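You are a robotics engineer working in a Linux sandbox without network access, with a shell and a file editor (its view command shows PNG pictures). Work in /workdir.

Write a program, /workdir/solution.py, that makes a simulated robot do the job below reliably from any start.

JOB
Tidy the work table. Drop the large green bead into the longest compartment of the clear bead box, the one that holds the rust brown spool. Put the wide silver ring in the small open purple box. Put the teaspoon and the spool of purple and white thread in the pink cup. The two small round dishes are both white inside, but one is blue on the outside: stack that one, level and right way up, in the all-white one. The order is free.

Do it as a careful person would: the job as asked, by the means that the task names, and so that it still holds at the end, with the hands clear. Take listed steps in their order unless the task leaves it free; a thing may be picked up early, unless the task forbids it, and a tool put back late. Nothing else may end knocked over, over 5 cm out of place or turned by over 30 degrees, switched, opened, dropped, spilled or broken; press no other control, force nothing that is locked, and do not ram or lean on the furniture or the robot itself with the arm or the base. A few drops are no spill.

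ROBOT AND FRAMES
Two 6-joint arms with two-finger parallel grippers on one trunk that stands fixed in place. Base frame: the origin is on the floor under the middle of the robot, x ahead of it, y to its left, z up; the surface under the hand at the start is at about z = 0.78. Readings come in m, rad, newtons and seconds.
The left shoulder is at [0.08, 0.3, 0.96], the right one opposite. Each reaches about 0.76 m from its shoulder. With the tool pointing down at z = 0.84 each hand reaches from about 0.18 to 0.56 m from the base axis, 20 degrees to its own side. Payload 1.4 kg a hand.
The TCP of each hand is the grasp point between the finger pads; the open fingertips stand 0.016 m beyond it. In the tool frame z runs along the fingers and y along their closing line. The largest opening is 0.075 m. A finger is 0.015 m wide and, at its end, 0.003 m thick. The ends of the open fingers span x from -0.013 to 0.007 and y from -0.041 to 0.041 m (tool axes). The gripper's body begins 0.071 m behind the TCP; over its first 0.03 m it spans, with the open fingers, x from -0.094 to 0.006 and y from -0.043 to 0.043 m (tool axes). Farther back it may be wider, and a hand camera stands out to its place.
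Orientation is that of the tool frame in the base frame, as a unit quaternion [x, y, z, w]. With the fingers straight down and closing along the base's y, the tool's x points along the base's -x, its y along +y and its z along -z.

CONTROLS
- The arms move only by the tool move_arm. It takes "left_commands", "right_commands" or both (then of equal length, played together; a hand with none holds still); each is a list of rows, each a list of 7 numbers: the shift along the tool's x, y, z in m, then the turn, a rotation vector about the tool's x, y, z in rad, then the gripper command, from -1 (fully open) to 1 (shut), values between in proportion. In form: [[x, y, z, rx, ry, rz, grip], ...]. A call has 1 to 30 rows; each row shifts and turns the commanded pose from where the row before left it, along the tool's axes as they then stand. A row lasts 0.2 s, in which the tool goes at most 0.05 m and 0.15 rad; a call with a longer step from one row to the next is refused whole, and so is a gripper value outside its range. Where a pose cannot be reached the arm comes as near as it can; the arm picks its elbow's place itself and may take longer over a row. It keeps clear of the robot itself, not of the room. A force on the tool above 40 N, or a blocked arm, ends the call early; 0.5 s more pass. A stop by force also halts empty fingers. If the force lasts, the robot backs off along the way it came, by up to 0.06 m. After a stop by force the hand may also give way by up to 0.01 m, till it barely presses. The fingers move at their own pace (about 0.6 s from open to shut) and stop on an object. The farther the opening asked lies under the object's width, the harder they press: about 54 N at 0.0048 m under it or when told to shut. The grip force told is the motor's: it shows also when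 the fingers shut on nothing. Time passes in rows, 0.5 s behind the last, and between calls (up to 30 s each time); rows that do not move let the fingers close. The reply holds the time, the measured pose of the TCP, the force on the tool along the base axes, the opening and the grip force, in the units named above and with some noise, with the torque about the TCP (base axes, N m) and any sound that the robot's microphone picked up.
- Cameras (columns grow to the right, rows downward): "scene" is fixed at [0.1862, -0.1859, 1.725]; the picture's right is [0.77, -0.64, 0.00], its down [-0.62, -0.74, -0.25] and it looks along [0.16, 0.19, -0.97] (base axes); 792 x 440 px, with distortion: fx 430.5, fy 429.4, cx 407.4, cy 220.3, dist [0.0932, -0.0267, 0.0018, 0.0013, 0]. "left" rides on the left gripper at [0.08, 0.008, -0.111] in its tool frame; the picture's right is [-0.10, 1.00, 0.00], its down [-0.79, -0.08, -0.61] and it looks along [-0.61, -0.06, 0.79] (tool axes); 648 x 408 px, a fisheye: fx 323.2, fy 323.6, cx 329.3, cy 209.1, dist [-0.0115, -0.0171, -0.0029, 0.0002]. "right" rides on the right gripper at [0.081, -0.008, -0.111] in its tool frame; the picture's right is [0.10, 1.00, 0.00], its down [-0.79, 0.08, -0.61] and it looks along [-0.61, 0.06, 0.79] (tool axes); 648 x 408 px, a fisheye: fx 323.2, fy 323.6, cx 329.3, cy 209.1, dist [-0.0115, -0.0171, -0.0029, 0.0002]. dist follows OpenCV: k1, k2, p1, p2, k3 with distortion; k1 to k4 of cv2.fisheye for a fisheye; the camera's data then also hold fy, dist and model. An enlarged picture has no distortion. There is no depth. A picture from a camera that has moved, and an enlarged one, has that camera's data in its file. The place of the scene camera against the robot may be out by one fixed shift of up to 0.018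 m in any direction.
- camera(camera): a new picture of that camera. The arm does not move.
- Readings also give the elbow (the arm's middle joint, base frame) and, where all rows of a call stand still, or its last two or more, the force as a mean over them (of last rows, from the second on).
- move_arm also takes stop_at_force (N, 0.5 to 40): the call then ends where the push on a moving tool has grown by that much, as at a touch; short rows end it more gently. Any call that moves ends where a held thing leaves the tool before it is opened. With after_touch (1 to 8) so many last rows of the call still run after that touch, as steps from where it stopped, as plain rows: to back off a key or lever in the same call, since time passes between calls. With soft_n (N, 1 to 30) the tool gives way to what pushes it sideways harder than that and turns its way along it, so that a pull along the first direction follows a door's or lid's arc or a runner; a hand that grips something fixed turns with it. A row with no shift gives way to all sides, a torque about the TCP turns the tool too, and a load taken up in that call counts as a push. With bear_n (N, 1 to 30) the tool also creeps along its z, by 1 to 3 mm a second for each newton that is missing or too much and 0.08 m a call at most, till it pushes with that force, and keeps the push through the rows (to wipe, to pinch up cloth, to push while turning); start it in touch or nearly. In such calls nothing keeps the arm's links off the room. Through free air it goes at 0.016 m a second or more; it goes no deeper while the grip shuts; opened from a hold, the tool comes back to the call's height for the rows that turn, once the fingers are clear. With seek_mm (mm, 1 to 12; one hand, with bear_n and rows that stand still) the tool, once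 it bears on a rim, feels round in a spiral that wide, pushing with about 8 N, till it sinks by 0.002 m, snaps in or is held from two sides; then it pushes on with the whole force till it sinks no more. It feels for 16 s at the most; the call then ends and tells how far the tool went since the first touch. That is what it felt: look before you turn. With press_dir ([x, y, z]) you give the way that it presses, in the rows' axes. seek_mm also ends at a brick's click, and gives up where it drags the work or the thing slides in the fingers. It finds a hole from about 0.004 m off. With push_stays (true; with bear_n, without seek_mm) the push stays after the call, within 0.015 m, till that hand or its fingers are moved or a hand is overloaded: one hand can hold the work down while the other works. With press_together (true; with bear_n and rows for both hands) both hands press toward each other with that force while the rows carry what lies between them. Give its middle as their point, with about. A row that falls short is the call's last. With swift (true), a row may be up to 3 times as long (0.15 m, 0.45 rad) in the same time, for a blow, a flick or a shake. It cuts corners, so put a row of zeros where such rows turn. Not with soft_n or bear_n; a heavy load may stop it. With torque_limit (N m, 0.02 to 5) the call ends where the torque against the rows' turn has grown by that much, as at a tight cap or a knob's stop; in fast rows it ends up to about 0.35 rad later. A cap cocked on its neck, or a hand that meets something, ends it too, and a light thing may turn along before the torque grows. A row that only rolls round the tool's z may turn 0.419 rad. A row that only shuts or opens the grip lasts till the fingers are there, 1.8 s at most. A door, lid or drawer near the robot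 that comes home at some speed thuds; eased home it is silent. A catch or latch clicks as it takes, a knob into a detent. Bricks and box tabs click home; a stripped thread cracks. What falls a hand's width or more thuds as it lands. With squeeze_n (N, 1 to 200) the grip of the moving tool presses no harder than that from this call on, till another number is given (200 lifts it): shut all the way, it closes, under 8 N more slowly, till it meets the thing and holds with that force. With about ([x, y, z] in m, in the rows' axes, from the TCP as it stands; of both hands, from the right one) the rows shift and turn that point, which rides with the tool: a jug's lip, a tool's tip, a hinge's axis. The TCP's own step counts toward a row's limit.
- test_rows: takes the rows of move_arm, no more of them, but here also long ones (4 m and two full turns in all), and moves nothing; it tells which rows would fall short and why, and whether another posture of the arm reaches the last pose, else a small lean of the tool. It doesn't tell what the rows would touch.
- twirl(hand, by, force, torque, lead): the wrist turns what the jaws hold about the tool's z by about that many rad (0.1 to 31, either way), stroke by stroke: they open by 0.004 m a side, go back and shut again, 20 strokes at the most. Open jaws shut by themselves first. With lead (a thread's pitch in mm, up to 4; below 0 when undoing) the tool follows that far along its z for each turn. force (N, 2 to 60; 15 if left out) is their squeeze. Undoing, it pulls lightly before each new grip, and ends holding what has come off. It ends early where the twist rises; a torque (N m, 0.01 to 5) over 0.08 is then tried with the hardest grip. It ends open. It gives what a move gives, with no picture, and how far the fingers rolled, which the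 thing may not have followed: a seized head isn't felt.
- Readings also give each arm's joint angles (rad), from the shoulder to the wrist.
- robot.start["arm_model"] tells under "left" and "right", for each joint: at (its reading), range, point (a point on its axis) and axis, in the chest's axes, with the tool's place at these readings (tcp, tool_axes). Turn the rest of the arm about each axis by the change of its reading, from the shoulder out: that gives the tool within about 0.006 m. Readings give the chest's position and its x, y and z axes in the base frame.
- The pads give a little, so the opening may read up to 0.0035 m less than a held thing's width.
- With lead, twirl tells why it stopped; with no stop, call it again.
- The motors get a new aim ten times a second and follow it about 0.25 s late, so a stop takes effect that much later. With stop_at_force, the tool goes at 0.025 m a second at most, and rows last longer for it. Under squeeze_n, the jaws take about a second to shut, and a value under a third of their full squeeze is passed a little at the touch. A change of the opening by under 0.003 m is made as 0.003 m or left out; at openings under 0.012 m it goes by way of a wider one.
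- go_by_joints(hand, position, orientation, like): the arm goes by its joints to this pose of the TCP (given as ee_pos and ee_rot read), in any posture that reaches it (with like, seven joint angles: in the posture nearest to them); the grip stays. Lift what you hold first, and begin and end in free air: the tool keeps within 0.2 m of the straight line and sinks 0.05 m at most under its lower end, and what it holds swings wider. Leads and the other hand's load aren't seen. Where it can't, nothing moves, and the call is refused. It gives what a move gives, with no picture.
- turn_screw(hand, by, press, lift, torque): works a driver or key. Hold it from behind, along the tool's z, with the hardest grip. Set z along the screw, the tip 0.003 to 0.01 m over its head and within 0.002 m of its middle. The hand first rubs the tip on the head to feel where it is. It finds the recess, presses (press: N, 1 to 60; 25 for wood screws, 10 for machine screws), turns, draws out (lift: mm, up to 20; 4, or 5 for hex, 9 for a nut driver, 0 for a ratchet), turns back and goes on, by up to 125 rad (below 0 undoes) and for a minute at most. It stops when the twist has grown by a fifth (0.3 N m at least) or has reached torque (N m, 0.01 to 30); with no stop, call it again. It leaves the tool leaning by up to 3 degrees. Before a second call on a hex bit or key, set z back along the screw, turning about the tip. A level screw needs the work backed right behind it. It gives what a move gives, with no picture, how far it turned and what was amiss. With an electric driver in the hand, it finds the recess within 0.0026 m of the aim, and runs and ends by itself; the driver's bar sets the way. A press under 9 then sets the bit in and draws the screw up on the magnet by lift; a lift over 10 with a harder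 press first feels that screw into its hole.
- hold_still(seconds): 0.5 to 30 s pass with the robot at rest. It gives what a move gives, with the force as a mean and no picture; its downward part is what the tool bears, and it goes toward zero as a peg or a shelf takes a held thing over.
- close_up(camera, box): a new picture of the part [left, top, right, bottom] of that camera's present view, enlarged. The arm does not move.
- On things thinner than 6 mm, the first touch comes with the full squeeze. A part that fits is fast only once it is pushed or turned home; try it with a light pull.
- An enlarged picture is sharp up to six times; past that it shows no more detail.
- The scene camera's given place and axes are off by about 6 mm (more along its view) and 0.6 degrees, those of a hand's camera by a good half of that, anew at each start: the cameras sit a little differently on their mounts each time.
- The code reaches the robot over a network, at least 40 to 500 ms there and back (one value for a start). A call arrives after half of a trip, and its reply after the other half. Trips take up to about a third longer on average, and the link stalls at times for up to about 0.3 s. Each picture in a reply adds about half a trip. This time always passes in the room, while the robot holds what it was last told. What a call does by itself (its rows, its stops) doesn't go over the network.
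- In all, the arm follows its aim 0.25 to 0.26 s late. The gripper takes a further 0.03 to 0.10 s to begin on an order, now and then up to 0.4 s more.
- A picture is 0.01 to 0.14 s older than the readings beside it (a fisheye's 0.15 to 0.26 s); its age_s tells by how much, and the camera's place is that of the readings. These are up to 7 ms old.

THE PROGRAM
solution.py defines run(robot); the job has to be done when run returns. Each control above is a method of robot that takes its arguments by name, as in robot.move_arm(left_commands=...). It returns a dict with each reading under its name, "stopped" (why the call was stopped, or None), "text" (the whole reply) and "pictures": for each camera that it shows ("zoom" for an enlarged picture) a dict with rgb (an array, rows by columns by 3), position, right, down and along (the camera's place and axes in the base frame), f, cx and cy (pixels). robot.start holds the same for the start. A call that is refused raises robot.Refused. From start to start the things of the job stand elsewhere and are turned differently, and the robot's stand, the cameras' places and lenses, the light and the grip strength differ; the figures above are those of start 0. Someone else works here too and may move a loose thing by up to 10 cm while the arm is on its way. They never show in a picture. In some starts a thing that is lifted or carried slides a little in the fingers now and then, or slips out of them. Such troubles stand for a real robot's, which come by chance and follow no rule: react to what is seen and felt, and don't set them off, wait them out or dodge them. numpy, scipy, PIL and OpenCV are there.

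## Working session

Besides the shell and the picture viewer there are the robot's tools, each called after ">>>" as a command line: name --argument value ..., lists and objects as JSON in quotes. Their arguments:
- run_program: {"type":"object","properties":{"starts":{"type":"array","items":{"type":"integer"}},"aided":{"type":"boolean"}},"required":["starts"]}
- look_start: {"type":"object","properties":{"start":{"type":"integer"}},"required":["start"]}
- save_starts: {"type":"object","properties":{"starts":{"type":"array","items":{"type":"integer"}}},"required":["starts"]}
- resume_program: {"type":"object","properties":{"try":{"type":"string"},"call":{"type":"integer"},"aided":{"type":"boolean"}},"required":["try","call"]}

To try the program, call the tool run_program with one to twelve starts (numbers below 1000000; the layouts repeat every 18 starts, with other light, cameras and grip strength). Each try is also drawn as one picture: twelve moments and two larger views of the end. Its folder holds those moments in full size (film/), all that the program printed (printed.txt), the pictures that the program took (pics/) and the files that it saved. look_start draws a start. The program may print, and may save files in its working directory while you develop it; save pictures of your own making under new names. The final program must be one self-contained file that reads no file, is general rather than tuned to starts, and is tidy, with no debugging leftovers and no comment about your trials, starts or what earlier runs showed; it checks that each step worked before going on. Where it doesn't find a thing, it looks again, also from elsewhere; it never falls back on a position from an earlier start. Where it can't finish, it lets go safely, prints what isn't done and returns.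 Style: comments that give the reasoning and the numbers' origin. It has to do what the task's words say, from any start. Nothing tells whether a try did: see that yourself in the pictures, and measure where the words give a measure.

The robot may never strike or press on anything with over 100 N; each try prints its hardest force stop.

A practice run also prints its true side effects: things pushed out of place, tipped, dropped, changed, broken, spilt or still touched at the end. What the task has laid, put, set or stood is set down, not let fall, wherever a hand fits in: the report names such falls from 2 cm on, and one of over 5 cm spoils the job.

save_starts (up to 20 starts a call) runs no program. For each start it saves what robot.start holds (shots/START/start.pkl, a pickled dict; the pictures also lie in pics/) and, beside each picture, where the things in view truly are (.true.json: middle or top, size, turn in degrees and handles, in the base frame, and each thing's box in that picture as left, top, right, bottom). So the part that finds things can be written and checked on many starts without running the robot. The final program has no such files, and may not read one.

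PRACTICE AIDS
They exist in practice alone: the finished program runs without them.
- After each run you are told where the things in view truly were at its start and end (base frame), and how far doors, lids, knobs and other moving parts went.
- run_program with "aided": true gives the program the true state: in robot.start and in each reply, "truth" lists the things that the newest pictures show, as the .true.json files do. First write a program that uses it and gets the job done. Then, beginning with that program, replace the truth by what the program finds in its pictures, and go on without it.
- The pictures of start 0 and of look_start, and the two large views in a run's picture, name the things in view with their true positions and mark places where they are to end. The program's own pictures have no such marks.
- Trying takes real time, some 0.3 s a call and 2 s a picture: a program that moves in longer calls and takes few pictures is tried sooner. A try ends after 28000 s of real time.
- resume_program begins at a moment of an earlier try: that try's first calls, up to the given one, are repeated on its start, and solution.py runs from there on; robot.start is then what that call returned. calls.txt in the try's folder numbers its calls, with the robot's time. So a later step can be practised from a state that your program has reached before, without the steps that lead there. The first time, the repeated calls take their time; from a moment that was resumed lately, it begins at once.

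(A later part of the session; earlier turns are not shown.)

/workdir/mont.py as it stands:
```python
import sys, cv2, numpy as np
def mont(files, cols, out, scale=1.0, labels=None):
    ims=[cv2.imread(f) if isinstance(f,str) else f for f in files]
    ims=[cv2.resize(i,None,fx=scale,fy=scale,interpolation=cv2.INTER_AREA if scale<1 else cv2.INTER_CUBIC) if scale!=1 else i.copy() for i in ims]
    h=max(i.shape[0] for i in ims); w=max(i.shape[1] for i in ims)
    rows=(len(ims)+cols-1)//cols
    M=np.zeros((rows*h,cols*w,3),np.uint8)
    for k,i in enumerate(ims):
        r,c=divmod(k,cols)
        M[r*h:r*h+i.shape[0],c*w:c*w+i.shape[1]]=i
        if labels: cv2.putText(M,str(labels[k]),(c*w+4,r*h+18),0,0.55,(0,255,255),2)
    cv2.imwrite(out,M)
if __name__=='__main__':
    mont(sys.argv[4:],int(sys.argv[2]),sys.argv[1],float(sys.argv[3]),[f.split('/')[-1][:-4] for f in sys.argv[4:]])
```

View /workdir/v/m0.png

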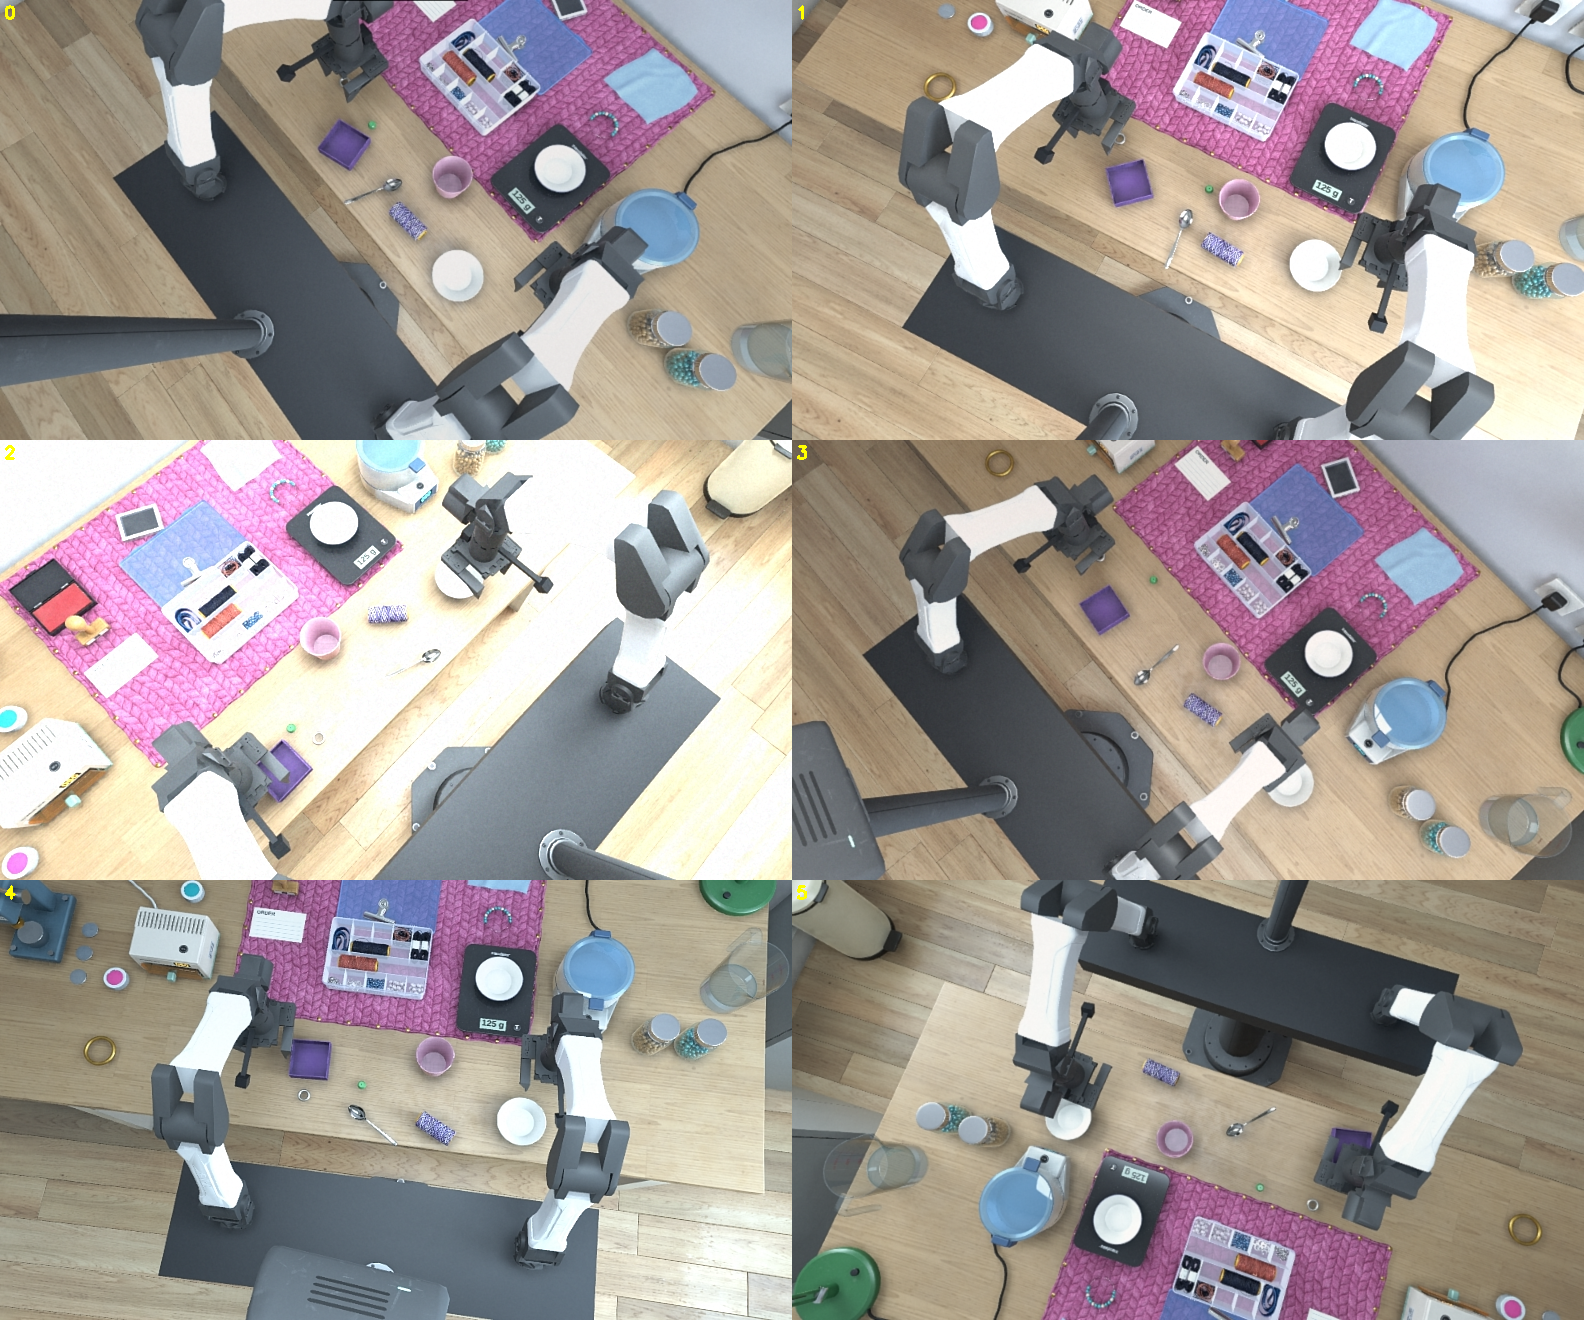

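View /workdir/v/m1.png

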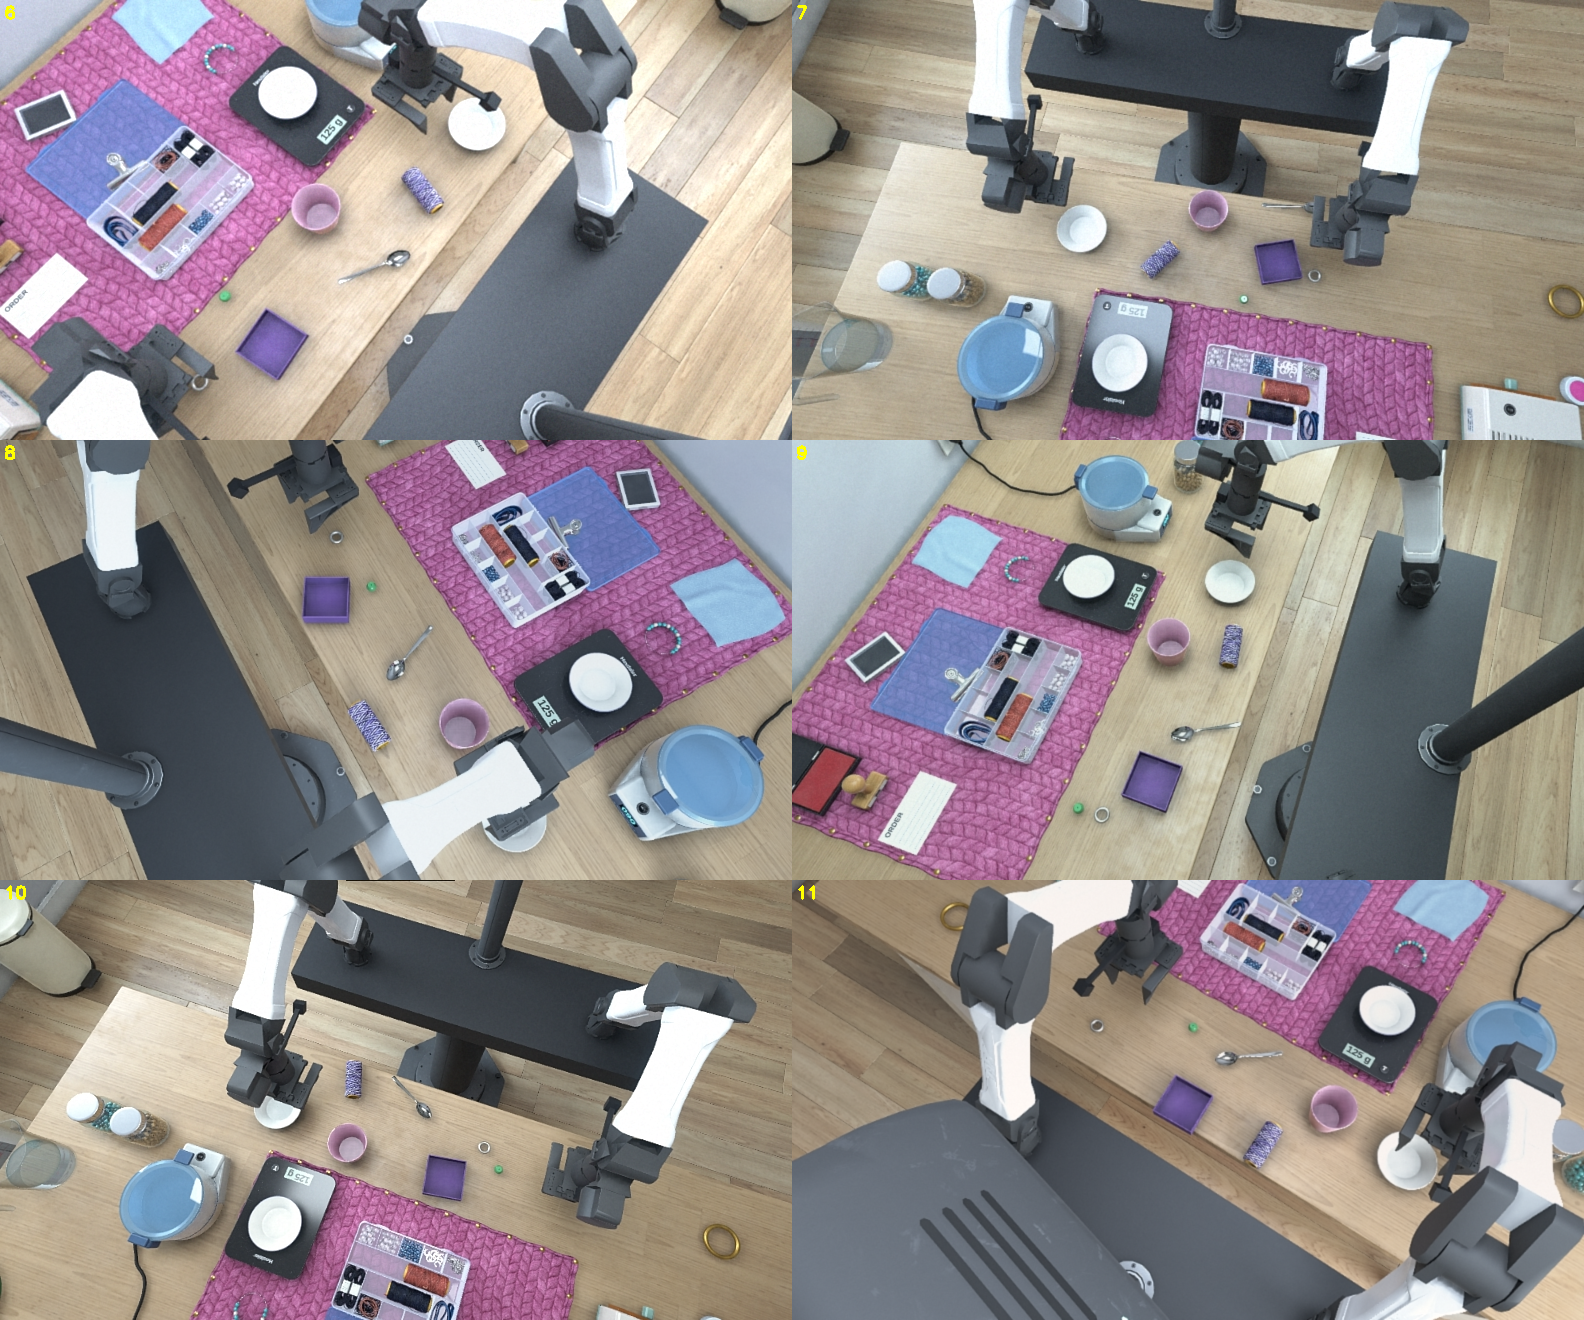

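View /workdir/v/m2.png

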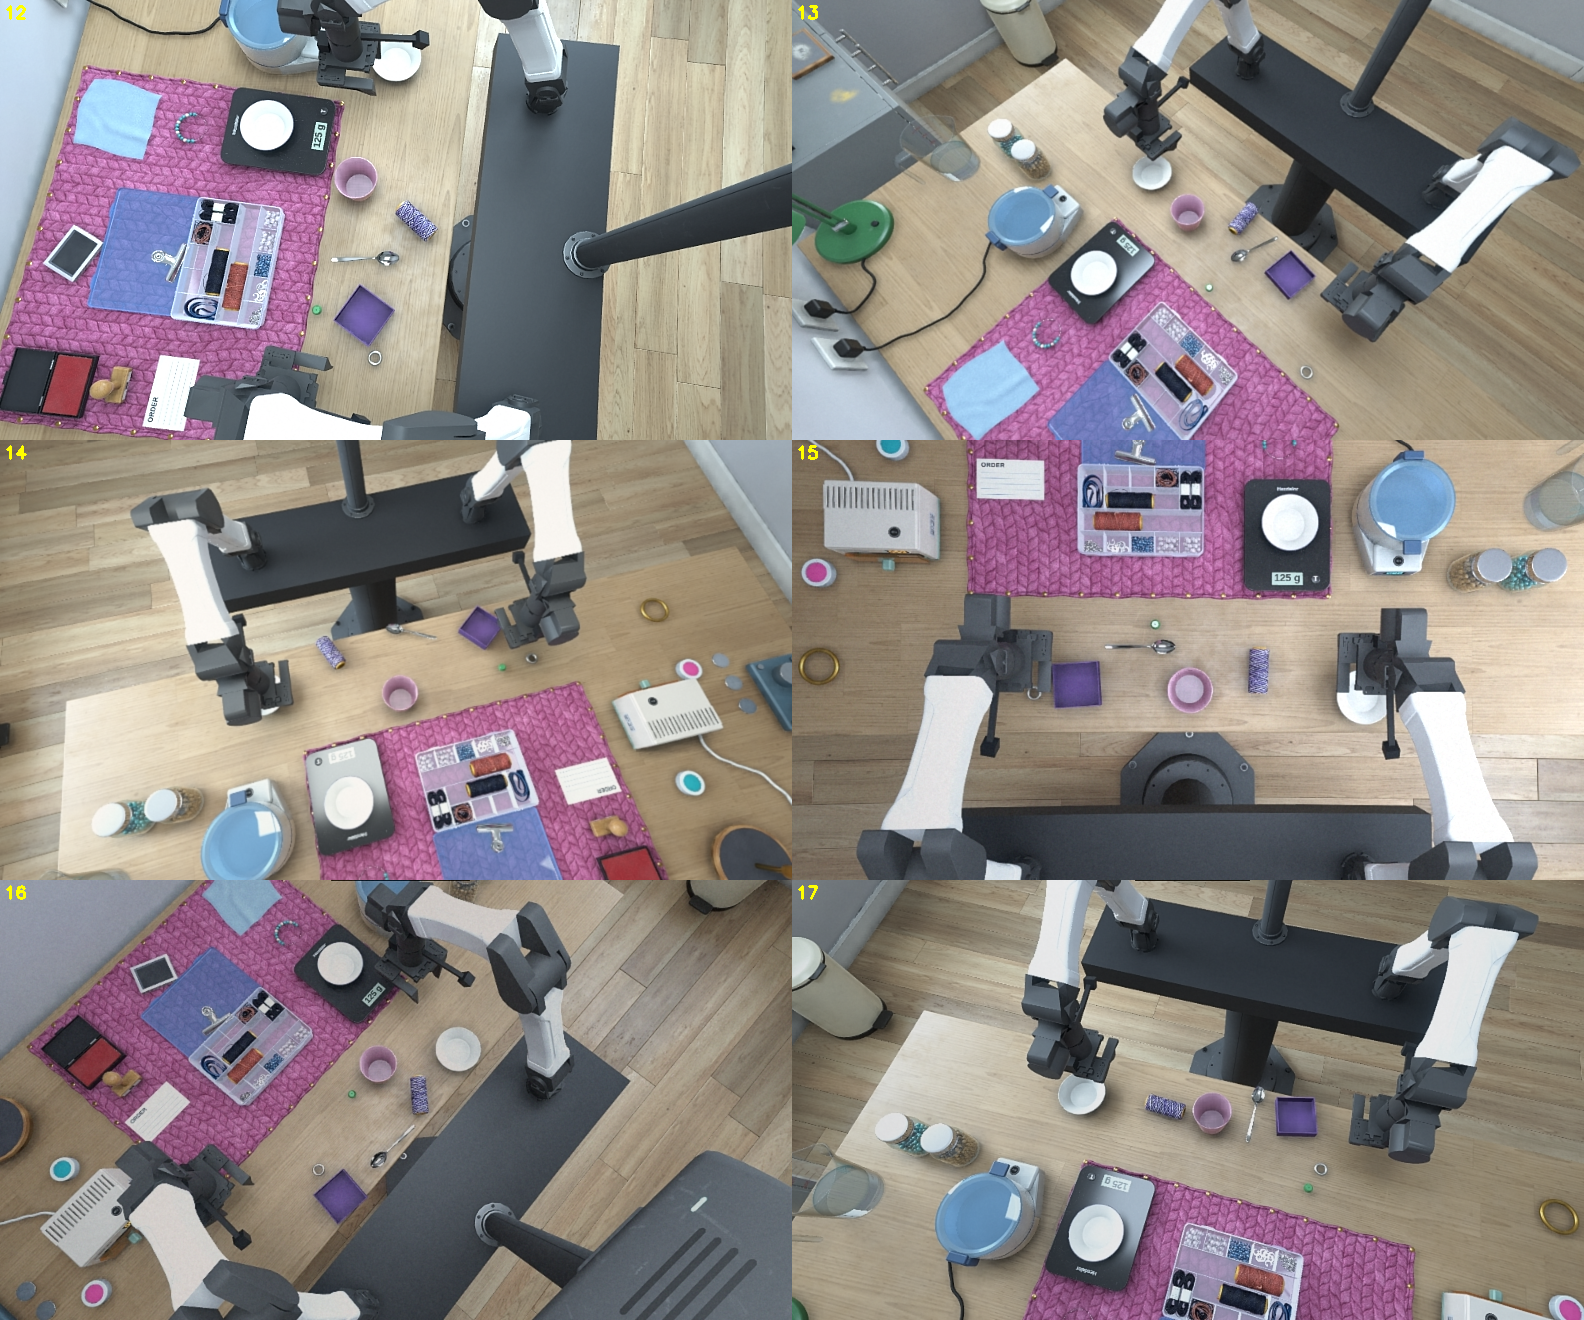

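```bash
cd /workdir; cat > common.py <<'E'
import pickle, json, numpy as np, cv2
def load(i):
    s=pickle.load(open(f'shots/{i}/start.pkl','rb'))
    T={c:{t['name']:t for t in json.load(open(f'shots/{i}/pics/000_{c}.true.json'))['things']} for c in ['scene','left','right']}
    return s,T
def Rof(p): return np.array([p['right'],p['down'],p['along']],float)
def proj(p,X,R=None,pos=None):
    R=Rof(p) if R is None else R; pos=np.array(p['position']) if pos is None else pos
    c=(np.atleast_2d(X)-pos)@R.T
    fy=p.get('fy',p['f'])
    if p.get('model')=='fisheye':
        r=np.hypot(c[:,0],c[:,1]); th=np.arctan2(r,c[:,2]); k=p['dist']
        d=th*(1+k[0]*th**2+k[1]*th**4+k[2]*th**6+k[3]*th**8)/np.maximum(r,1e-9)
        x,y=c[:,0]*d,c[:,1]*d
    else:
        x,y=c[:,0]/c[:,2],c[:,1]/c[:,2]
        if 'dist' in p and p['dist'] is not None:
            k1,k2,p1,p2,k3=p['dist']; r2=x*x+y*y; g=1+k1*r2+k2*r2*r2+k3*r2**3
            x,y=x*g+2*p1*x*y+p2*(r2+2*x*x),y*g+p1*(r2+2*y*y)+2*p2*x*y
    return np.c_[p['cx']+p['f']*x,p['cy']+fy*y]
E
python3 -c "
from common import *
from mont import mont
for i in range(18):
    s,T=load(i)
    print(i,'scene',s['pictures']['scene']['position'],s['pictures']['scene']['f'],s['pictures']['scene']['rgb'].shape,'L',s['pictures']['left']['f'],s['pictures']['left']['rgb'].shape, s['left_ee_pos'],s['right_ee_pos'])
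    for c in ['scene','left']:
        p=s['pictures'][c]
        o=[]
        for n in ['large green ceramic bead','wide silver ring']:
            t=T[c].get(n)
            if t and 'box' in t:
                b=t['box']; o.append((n[:7],np.round(proj(p,t['centre'])[0]-[(b[0]+b[2])/2,(b[1]+b[3])/2],1).tolist()))
        print('    ',c,o)
mont([f'shots/{i}/pics/000_{c}.png' for i in [2,5,11,16] for c in ['left','right']],2,'v/a.png',1.0)
"
```

```text
0 scene [ 0.1862 -0.1859  1.725 ] 430.5 (440, 792, 3) L 323.2 (408, 648, 3) [0.3969, 0.3002, 0.8855] [0.3979, -0.3007, 0.8848]
     scene [('large g', [-0.2, 4.2]), ('wide si', [-0.0, 5.0])]
     left [('large g', [2.4, 0.4]), ('wide si', [-0.2, 5.6])]
1 scene [ 0.1923 -0.0515  1.7605] 445.6 (440, 792, 3) L 323.2 (408, 648, 3) [0.3972, 0.2974, 0.8849] [0.397, -0.2996, 0.8845]
     scene [('large g', [0.5, -3.3]), ('wide si', [0.8, -2.3])]
     left [('large g', [-1.1, -2.6]), ('wide si', [-1.7, 1.1])]
2 scene [0.2365 0.1179 1.7436] 447.5 (440, 792, 3) L 323.2 (408, 648, 3) [0.3974, 0.2978, 0.8843] [0.3938, -0.2998, 0.8844]
     scene [('large g', [5.7, -2.9]), ('wide si', [5.3, -3.2])]
     left [('wide si', [0.5, 5.3])]
3 scene [ 0.3202 -0.2296  2.1529] 583.0 (440, 792, 3) L 323.2 (408, 648, 3) [0.397, 0.302, 0.8853] [0.3974, -0.3026, 0.8847]
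     scene [('large g', [1.7, 2.3]), ('wide si', [0.7, 0.5])]
     left [('wide si', [9.1, 2.0])]
4 scene [ 0.0834 -0.0492  2.1048] 583.0 (440, 792, 3) L 323.2 (408, 648, 3) [0.3973, 0.2976, 0.8856] [0.3965, -0.3003, 0.8846]
     scene [('large g', [0.4, 3.6]), ('wide si', [0.6, 3.4])]
     left [('large g', [2.9, 16.0]), ('wide si', [-4.5, 10.0])]
5 scene [ 0.5156 -0.0111  1.8204] 413.2 (440, 792, 3) L 323.2 (408, 648, 3) [0.3975, 0.299, 0.8854] [0.3976, -0.3015, 0.8844]
     scene [('large g', [2.5, 1.7]), ('wide si', [1.4, 0.7])]
     left [('wide si', [-7.5, -0.4])]
6 scene [0.1808 0.0854 1.7789] 542.9 (440, 792, 3) L 323.2 (408, 648, 3) [0.3976, 0.3005, 0.8855] [0.3983, -0.3008, 0.8845]
     scene [('large g', [13.3, -0.7]), ('wide si', [15.4, -3.5])]
     left [('large g', [11.5, 4.5]), ('wide si', [4.9, 1.9])]
7 scene [0.7319 0.0687 1.7753] 451.6 (440, 792, 3) L 323.2 (408, 648, 3) [0.3987, 0.3033, 0.8861] [0.3989, -0.2999, 0.885]
     scene [('large g', [0.3, 3.5]), ('wide si', [-0.0, 3.6])]
     left [('wide si', [-3.2, -5.8])]
8 scene [ 0.2649 -0.3225  1.7541] 544.1 (440, 792, 3) L 323.2 (408, 648, 3) [0.3973, 0.3007, 0.8856] [0.3971, -0.3028, 0.8846]
     scene [('large g', [0.9, -2.4]), ('wide si', [0.6, -2.4])]
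     left [('large g', [8.4, 7.4]), ('wide si', [1.9, -0.0])]
9 scene [0.2565 0.3834 1.7965] 538.9 (440, 792, 3) L 323.2 (408, 648, 3) [0.3032, 0.5672, 0.891] [0.3979, -0.3029, 0.8873]
     scene [('large g', [-5.5, 4.5]), ('wide si', [-5.5, 4.8])]
     left [('wide si', [-18.4, 0.5])]
10 scene [0.6519 0.0277 1.7673] 424.5 (440, 792, 3) L 323.2 (408, 648, 3) [0.3967, 0.3026, 0.8855] [0.3973, -0.3029, 0.8846]
     scene [('large g', [1.9, 0.1]), ('wide si', [1.9, 0.4])]
     left [('large g', [1.2, -0.2]), ('wide si', [2.6, 0.0])]
11 scene [ 0.0551 -0.0731  1.7651] 508.8 (440, 792, 3) L 323.2 (408, 648, 3) [0.3979, 0.2993, 0.886] [0.3978, -0.3034, 0.8847]
     scene [('large g', [0.7, 10.0]), ('wide si', [2.4, 11.3])]
     left [('large g', [0.7, -1.1]), ('wide si', [-1.4, 10.2])]
12 scene [0.2785 0.1452 1.7712] 474.3 (440, 792, 3) L 323.2 (408, 648, 3) [0.3986, 0.3007, 0.8859] [0.3971, -0.2998, 0.8846]
     scene [('large g', [4.4, -0.7]), ('wide si', [3.9, -1.4])]
     left [('large g', [-3.4, -11.7]), ('wide si', [9.2, -9.9])]
13 scene [0.7514 0.1733 1.7301] 387.7 (440, 792, 3) L 323.2 (408, 648, 3) [0.3939, 0.2981, 0.8919] [0.3954, -0.3032, 0.8846]
     scene [('large g', [-6.2, 1.7]), ('wide si', [-5.8, 2.1])]
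     left [('large g', [-17.2, 7.7]), ('wide si', [-10.3, 13.9])]
14 scene [ 0.7303 -0.0587  1.7442] 384.6 (440, 792, 3) L 323.2 (408, 648, 3) [0.3967, 0.2972, 0.8855] [0.3984, -0.3034, 0.8846]
     scene [('large g', [-0.2, -0.0]), ('wide si', [-0.1, -0.7])]
     left [('large g', [9.1, 5.8]), ('wide si', [10.7, 2.7])]
15 scene [0.411  0.0213 1.8408] 529.6 (440, 792, 3) L 323.2 (408, 648, 3) [0.3963, 0.2996, 0.895] [0.4004, -0.303, 0.8899]
     scene [('large g', [-0.1, -4.8]), ('wide si', [1.0, -5.2])]
     left [('large g', [-3.5, 3.3]), ('wide si', [3.4, 2.4])]
16 scene [0.1665 0.0475 1.8115] 433.6 (440, 792, 3) L 323.2 (408, 648, 3) [0.3976, 0.303, 0.8851] [0.3993, -0.3031, 0.8844]
     scene [('large g', [3.0, -1.0]), ('wide si', [4.2, -1.0])]
     left [('large g', [-7.1, 6.7]), ('wide si', [-9.2, 4.4])]
17 scene [0.7791 0.0414 1.719 ] 427.6 (440, 792, 3) L 323.2 (408, 648, 3) [0.3974, 0.3031, 0.886] [0.398, -0.3031, 0.8846]
     scene [('large g', [-5.5, -3.7]), ('wide si', [-5.8, -4.1])]
     left [('large g', [2.7, 0.5]), ('wide si', [3.9, 0.9])]
```

View /workdir/v/a.png

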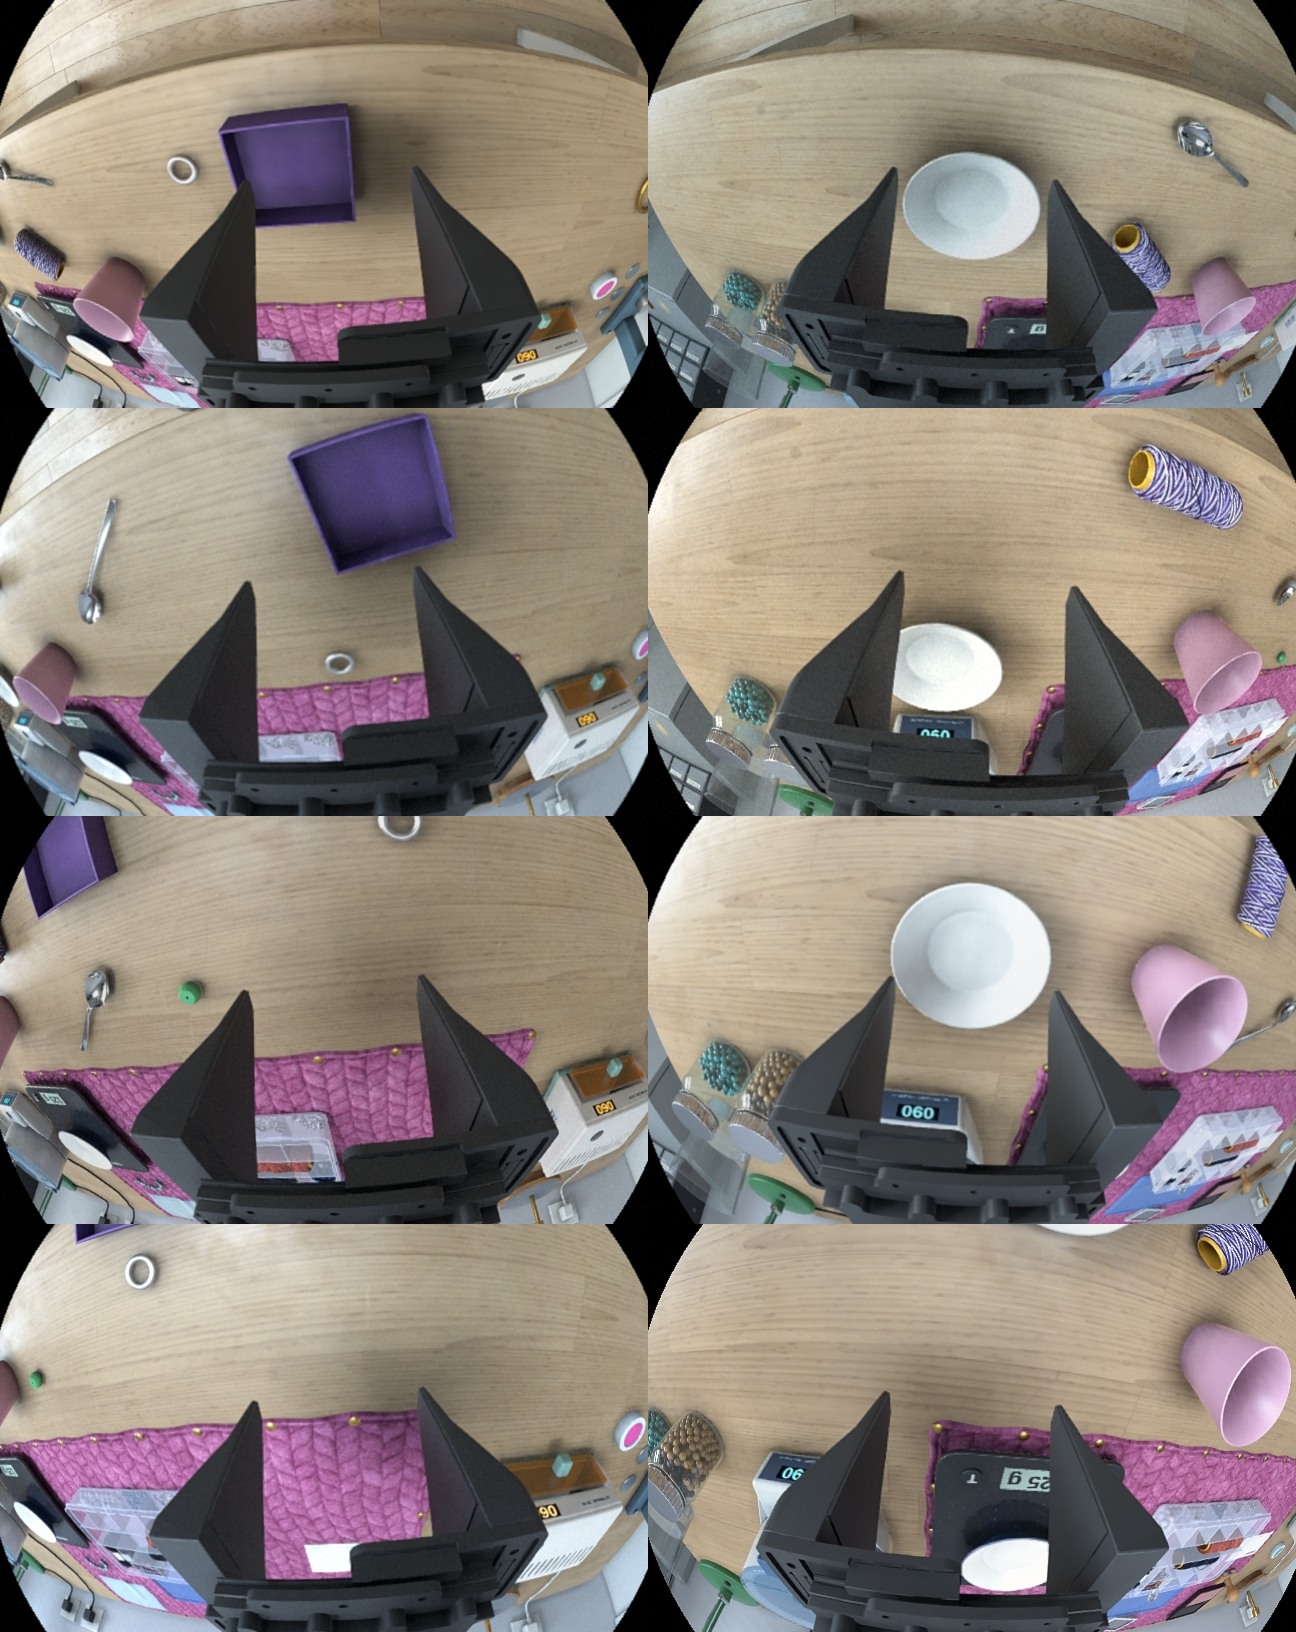

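```bash
cd /workdir; cat > solution.py <<'E'
import numpy as np, pickle, time, cv2
from scipy.spatial.transform import Rotation as Rot
def show(tag,r):
    print(tag, 't',r['t'],'L',r['left_ee_pos'],r['left_ee_rot'],'F',r['left_ft_force'],'R',r['right_ee_pos'],r['right_ee_rot'],'F',r['right_ft_force'],'pics',list(r.get('pictures',{})),r['stopped'])
def proj(p,X):
    c=(np.atleast_2d(X)-p['position'])@np.array([p['right'],p['down'],p['along']]).T
    x,y=c[:,0]/c[:,2],c[:,1]/c[:,2]
    k1,k2,p1,p2,k3=p['dist']; r2=x*x+y*y; g=1+k1*r2+k2*r2*r2+k3*r2**3
    x,y=x*g+2*p1*x*y+p2*(r2+2*x*x),y*g+p1*(r2+2*y*y)+2*p2*x*y
    return np.c_[p['cx']+p['f']*x,p['cy']+p['fy']*y]
def run(robot):
    print([a for a in dir(robot) if not a.startswith('_')])
    s=robot.start
    print(s.keys())
    T={t['name']:t for t in s['truth']} if isinstance(s['truth'],list) else s['truth']
    p=s['pictures']['scene']
    for n in ['long cell of the bead box','bead spoon','weighing cup','dish for finished pieces']:
        u,v=proj(p,T[n].get('centre',T[n].get('top')))[0]
        w=80 if 'cell' in n else 66
        r=robot.close_up(camera='scene',box=[int(u-w),int(v-w*0.56),int(u+w),int(v+w*0.56)])
        print(r.keys()); print(r['text'][:600]); print({k:{a:(b if a!='rgb' else b.shape) for a,b in q.items()} for k,q in r['pictures'].items()})
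    r=robot.move_arm(left_commands=[[0,0,-0.02,0,0,0,-1]]*5); print(r['text']); print(r.keys()); show('up',r)
    for k in range(3):
        r=robot.move_arm(left_commands=[[0,0,0,0,0,0,-1]]); show('still',r)
    for k in range(6):
        r=robot.move_arm(left_commands=[[-0.002,0,0,0,0,0,-1]]); show('2mm',r)
    for k in range(6):
        r=robot.move_arm(left_commands=[[0.002,0,0,0,0,0,-1]]); show('-2mm',r)
    for k in range(4):
        r=robot.move_arm(left_commands=[[0,0.002,0,0,0,0,-1]]); show('y2mm',r)
    for k in range(4):
        r=robot.move_arm(left_commands=[[0,0,0.002,0,0,0,-1]]); show('z2mm',r)
    r=robot.hold_still(seconds=1); print(r['text']); print(r.keys())
    r=robot.test_rows(left_commands=[[-0.3,0,0,0,0,0,-1]]); print(r)
    r=robot.camera(camera='left'); print(r['text']); print(r.keys())
    r=robot.close_up(camera='left',box=[220,130,440,270]); print({k:{a:(b if a!='rgb' else b.shape) for a,b in q.items()} for k,q in r['pictures'].items()})
    r=robot.move_arm(left_commands=[[0,0,0,0,0,0,1]]); print(r['text'])
    r=robot.close_up(camera='left',box=[220,130,440,270])
    # right hand: look at the dish on the scale
    r=robot.move_arm(right_commands=[[0,0,-0.02,0,0,0,-1]]*3+[[-0.01,0.03,0,0,0,0,-1]]*5+[[0,0,0,0,0.1,0,-1]]*3); show('r',r)
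    r=robot.camera(camera='right')
E
```

```text
(no output)
```

>>> run_program --starts '[0]' --aided true

```text
start 0: the program ran to its end; ended at 28 s after 36 calls; force stops 0; side effects: none; picture: runs/002_start0/film.png
truly, at the start (base frame, m): large green ceramic bead middle [0.419, 0.223, 0.787], turned -47.0 degrees; long cell of the bead box top [0.66, 0.15, 0.786], turned -90.0 degrees; wide silver ring middle [0.439, 0.352, 0.783], turned 33.0 degrees; flat bracelet box middle [0.338, 0.222, 0.793], turned -162.0 degrees; bead spoon middle [0.318, 0.094, 0.787], turned -19.0 degrees; weighing cup middle [0.462, -0.003, 0.818], turned -85.0 degrees; spool of purple and white waxed thread middle [0.334, -0.011, 0.799], turned 95.0 degrees; dish for finished pieces middle [0.658, -0.135, 0.814], turned -90.0 degrees; trinket dish middle [0.338, -0.169, 0.792], turned -166.0 degrees; start key of the ultrasonic cleaner middle [0.583, -0.34, 0.831], slid to -0.0 (shut 0.0, open 0.002); bead scale tare button middle [0.554, -0.19, 0.803], slid to -0.0 (shut 0.0, open 0.002); silver flower link middle [0.609, 0.249, 0.789], turned -114.0 degrees; silver flower link middle [0.608, 0.235, 0.787], turned -48.0 degrees; silver flower link middle [0.622, 0.256, 0.788], turned -42.0 degrees; lid middle [0.565, -0.49, 0.874], turned -90.0 degrees; jar of wooden beads middle [0.565, -0.49, 0.829], turned -90.0 degrees
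truly, at the end (base frame, m): large green ceramic bead middle [0.419, 0.223, 0.787], turned -47.0 degrees; long cell of the bead box top [0.66, 0.15, 0.786], turned -90.0 degrees; wide silver ring middle [0.439, 0.352, 0.783], turned 33.0 degrees; flat bracelet box middle [0.338, 0.222, 0.793], turned -162.0 degrees; bead spoon middle [0.318, 0.094, 0.787], turned -19.0 degrees; weighing cup middle [0.462, -0.003, 0.818], turned -85.0 degrees; spool of purple and white waxed thread middle [0.334, -0.011, 0.799], turned 95.0 degrees; dish for finished pieces middle [0.658, -0.135, 0.814], turned -90.0 degrees; trinket dish middle [0.338, -0.169, 0.792], turned -166.0 degrees; bead scale tare button middle [0.554, -0.19, 0.803], slid to -0.0 (shut 0.0, open 0.002); bead scale middle [0.64, -0.135, 0.793], turned -90.0 degrees; start key of the ultrasonic cleaner middle [0.583, -0.34, 0.831], slid to -0.0 (shut 0.0, open 0.002); pink thread end middle [0.551, 0.213, 0.784]; silver flower link middle [0.609, 0.249, 0.789], turned -114.0 degrees; silver flower link middle [0.608, 0.235, 0.787], turned -48.0 degrees; silver flower link middle [0.622, 0.256, 0.788], turned -42.0 degrees
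truly, parts that move: start key of the ultrasonic cleaner slides from 0 (shut) to 2 (open) mm: -0 at the start, -0 to -0 on the way, -0 at the end; bead scale tare button slides from 0 (shut) to 2 (open) mm: -0 at the start, -0 to -0 on the way, -0 at the end; lid of the ultrasonic cleaner turns from 0 (shut) to 102 (open) degrees: -0 at the start, -0 to -0 on the way, -0 at the end
0.583, -0.34, 0.831], 'handles': [[0.583, -0.34, 0.832]], 'moves': 'slides', 'axis': [0.0, 0.0, -1.0], 'now': -0.0, 'shut_open': [0.0, 0.002]}, {'name': 'bead scale tare button', 'centre': [0.554, -0.19, 0.803], 'handles': [[0.554, -0.19, 0.805]], 'moves': 'slides', 'axis': [0.0, 0.0, -1.0], 'now': -0.0, 'shut_open': [0.0, 0.002]}, {'name': 'lid', 'centre': [0.565, -0.49, 0.874], 'size': [0.061, 0.061, 0.015], 'yaw': -90.0, 'tilt': 0, 'foot_top_z': [0.866, 0.881]}, {'name': 'jar of wooden beads', 'centre': [0.565, -0.49, 0.829], 'size': [0.072, 0.072, 0.098], 'yaw': -90.0, 'tilt': 0, 'foot_top_z': [0.78, 0.878]}, {'name': 'ultrasonic cleaner', 'centre': [0.666, -0.34, 0.833], 'size': [0.152, 0.204, 0.107], 'yaw': -90.0, 'tilt': 0, 'foot_top_z': [0.78, 0.887]}, {'name': 'lid of the ultrasonic cleaner', 'centre': [0.679, -0.34, 0.89], 'handles': [[0.591, -0.34, 0.89]], 'moves': 'turns', 'axis': [0.0, 1.0, 0.0], 'pivot': [0.761, -0.34, 0.891], 'now': -0.0, 'shut_open': [0.0, 102.0]}, {'name': 'silver flower link', 'centre': [0.609, 0.249, 0.789], 'size': [0.02, 0.014, 0.001], 'yaw': -114.0, 'tilt': 9, 'foot_top_z': [0.787, 0.791]}], 'pictures': {}}
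taken
dict_keys(['stopped', 'text', 'taken', 'truth', 'pictures'])
{'zoom': {'position': array([0.3175, 0.3134, 1.0877]), 'right': array([0.1036, 0.9946, 0.0056]), 'down': array([ 0.7925, -0.0859,  0.6037]), 'along': array([ 0.601 , -0.058 , -0.7972]), 'f': 893.1, 'cx': 321.5, 'cy': 351.6, 'age_s': 0.234, 'rgb': (648, 648, 3)}}
t: 25.2
left_ee_pos: [0.3971, 0.3065, 0.9743]
left_ee_rot: [0.005, 1.0, 0.004, -0.006]
left_ft_force: [4.2, -0.4, 0.6]
left_mean force: [4.75, -0.58, 1.08]
left_torque: [-0.04, 0.03, 0.03]
left_opening: 0.0
left_grip_force: 40.1
left_joint angles: [-0.012, 0.438, 0.0, 1.314, 1.401, 1.578, -0.023]
left_elbow: [0.1919, 0.3022, 1.1989]
right_ee_pos: [0.3979, -0.3008, 0.8848]
right_ee_rot: [0.0, 1.0, 0.003, 0.002]
right_ft_force: [1.1, -0.3, 0.1]
right_mean force: [0.01, -0.1, -0.17]
right_torque: [0.0, 0.0, -0.03]
right_opening: 0.075
right_grip_force: 0.0
right_joint angles: [-0.005, 0.466, 0.0, 1.628, 1.044, 1.566, -0.005]
right_elbow: [0.1989, -0.301, 1.1961]
left joints allow a turn about the tool's z of: [2.094, -2.094]
chest position: [-0.0, 0.0001, 0.9599]
chest axes: [[1.0, 0.0, 0.0], [0.0, 1.0, 0.0], [0.0, 0.0, 1.0]]
r t 27.9 L [0.397, 0.3067, 0.9743] [0.005, 1.0, 0.004, -0.006] F [4.3, -1.1, 0.6] R [0.4456, -0.1519, 0.95] [-0.003, 1.0, 0.003, -0.009] F [-9.7, -2.8, -3.9] pics [] None
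```

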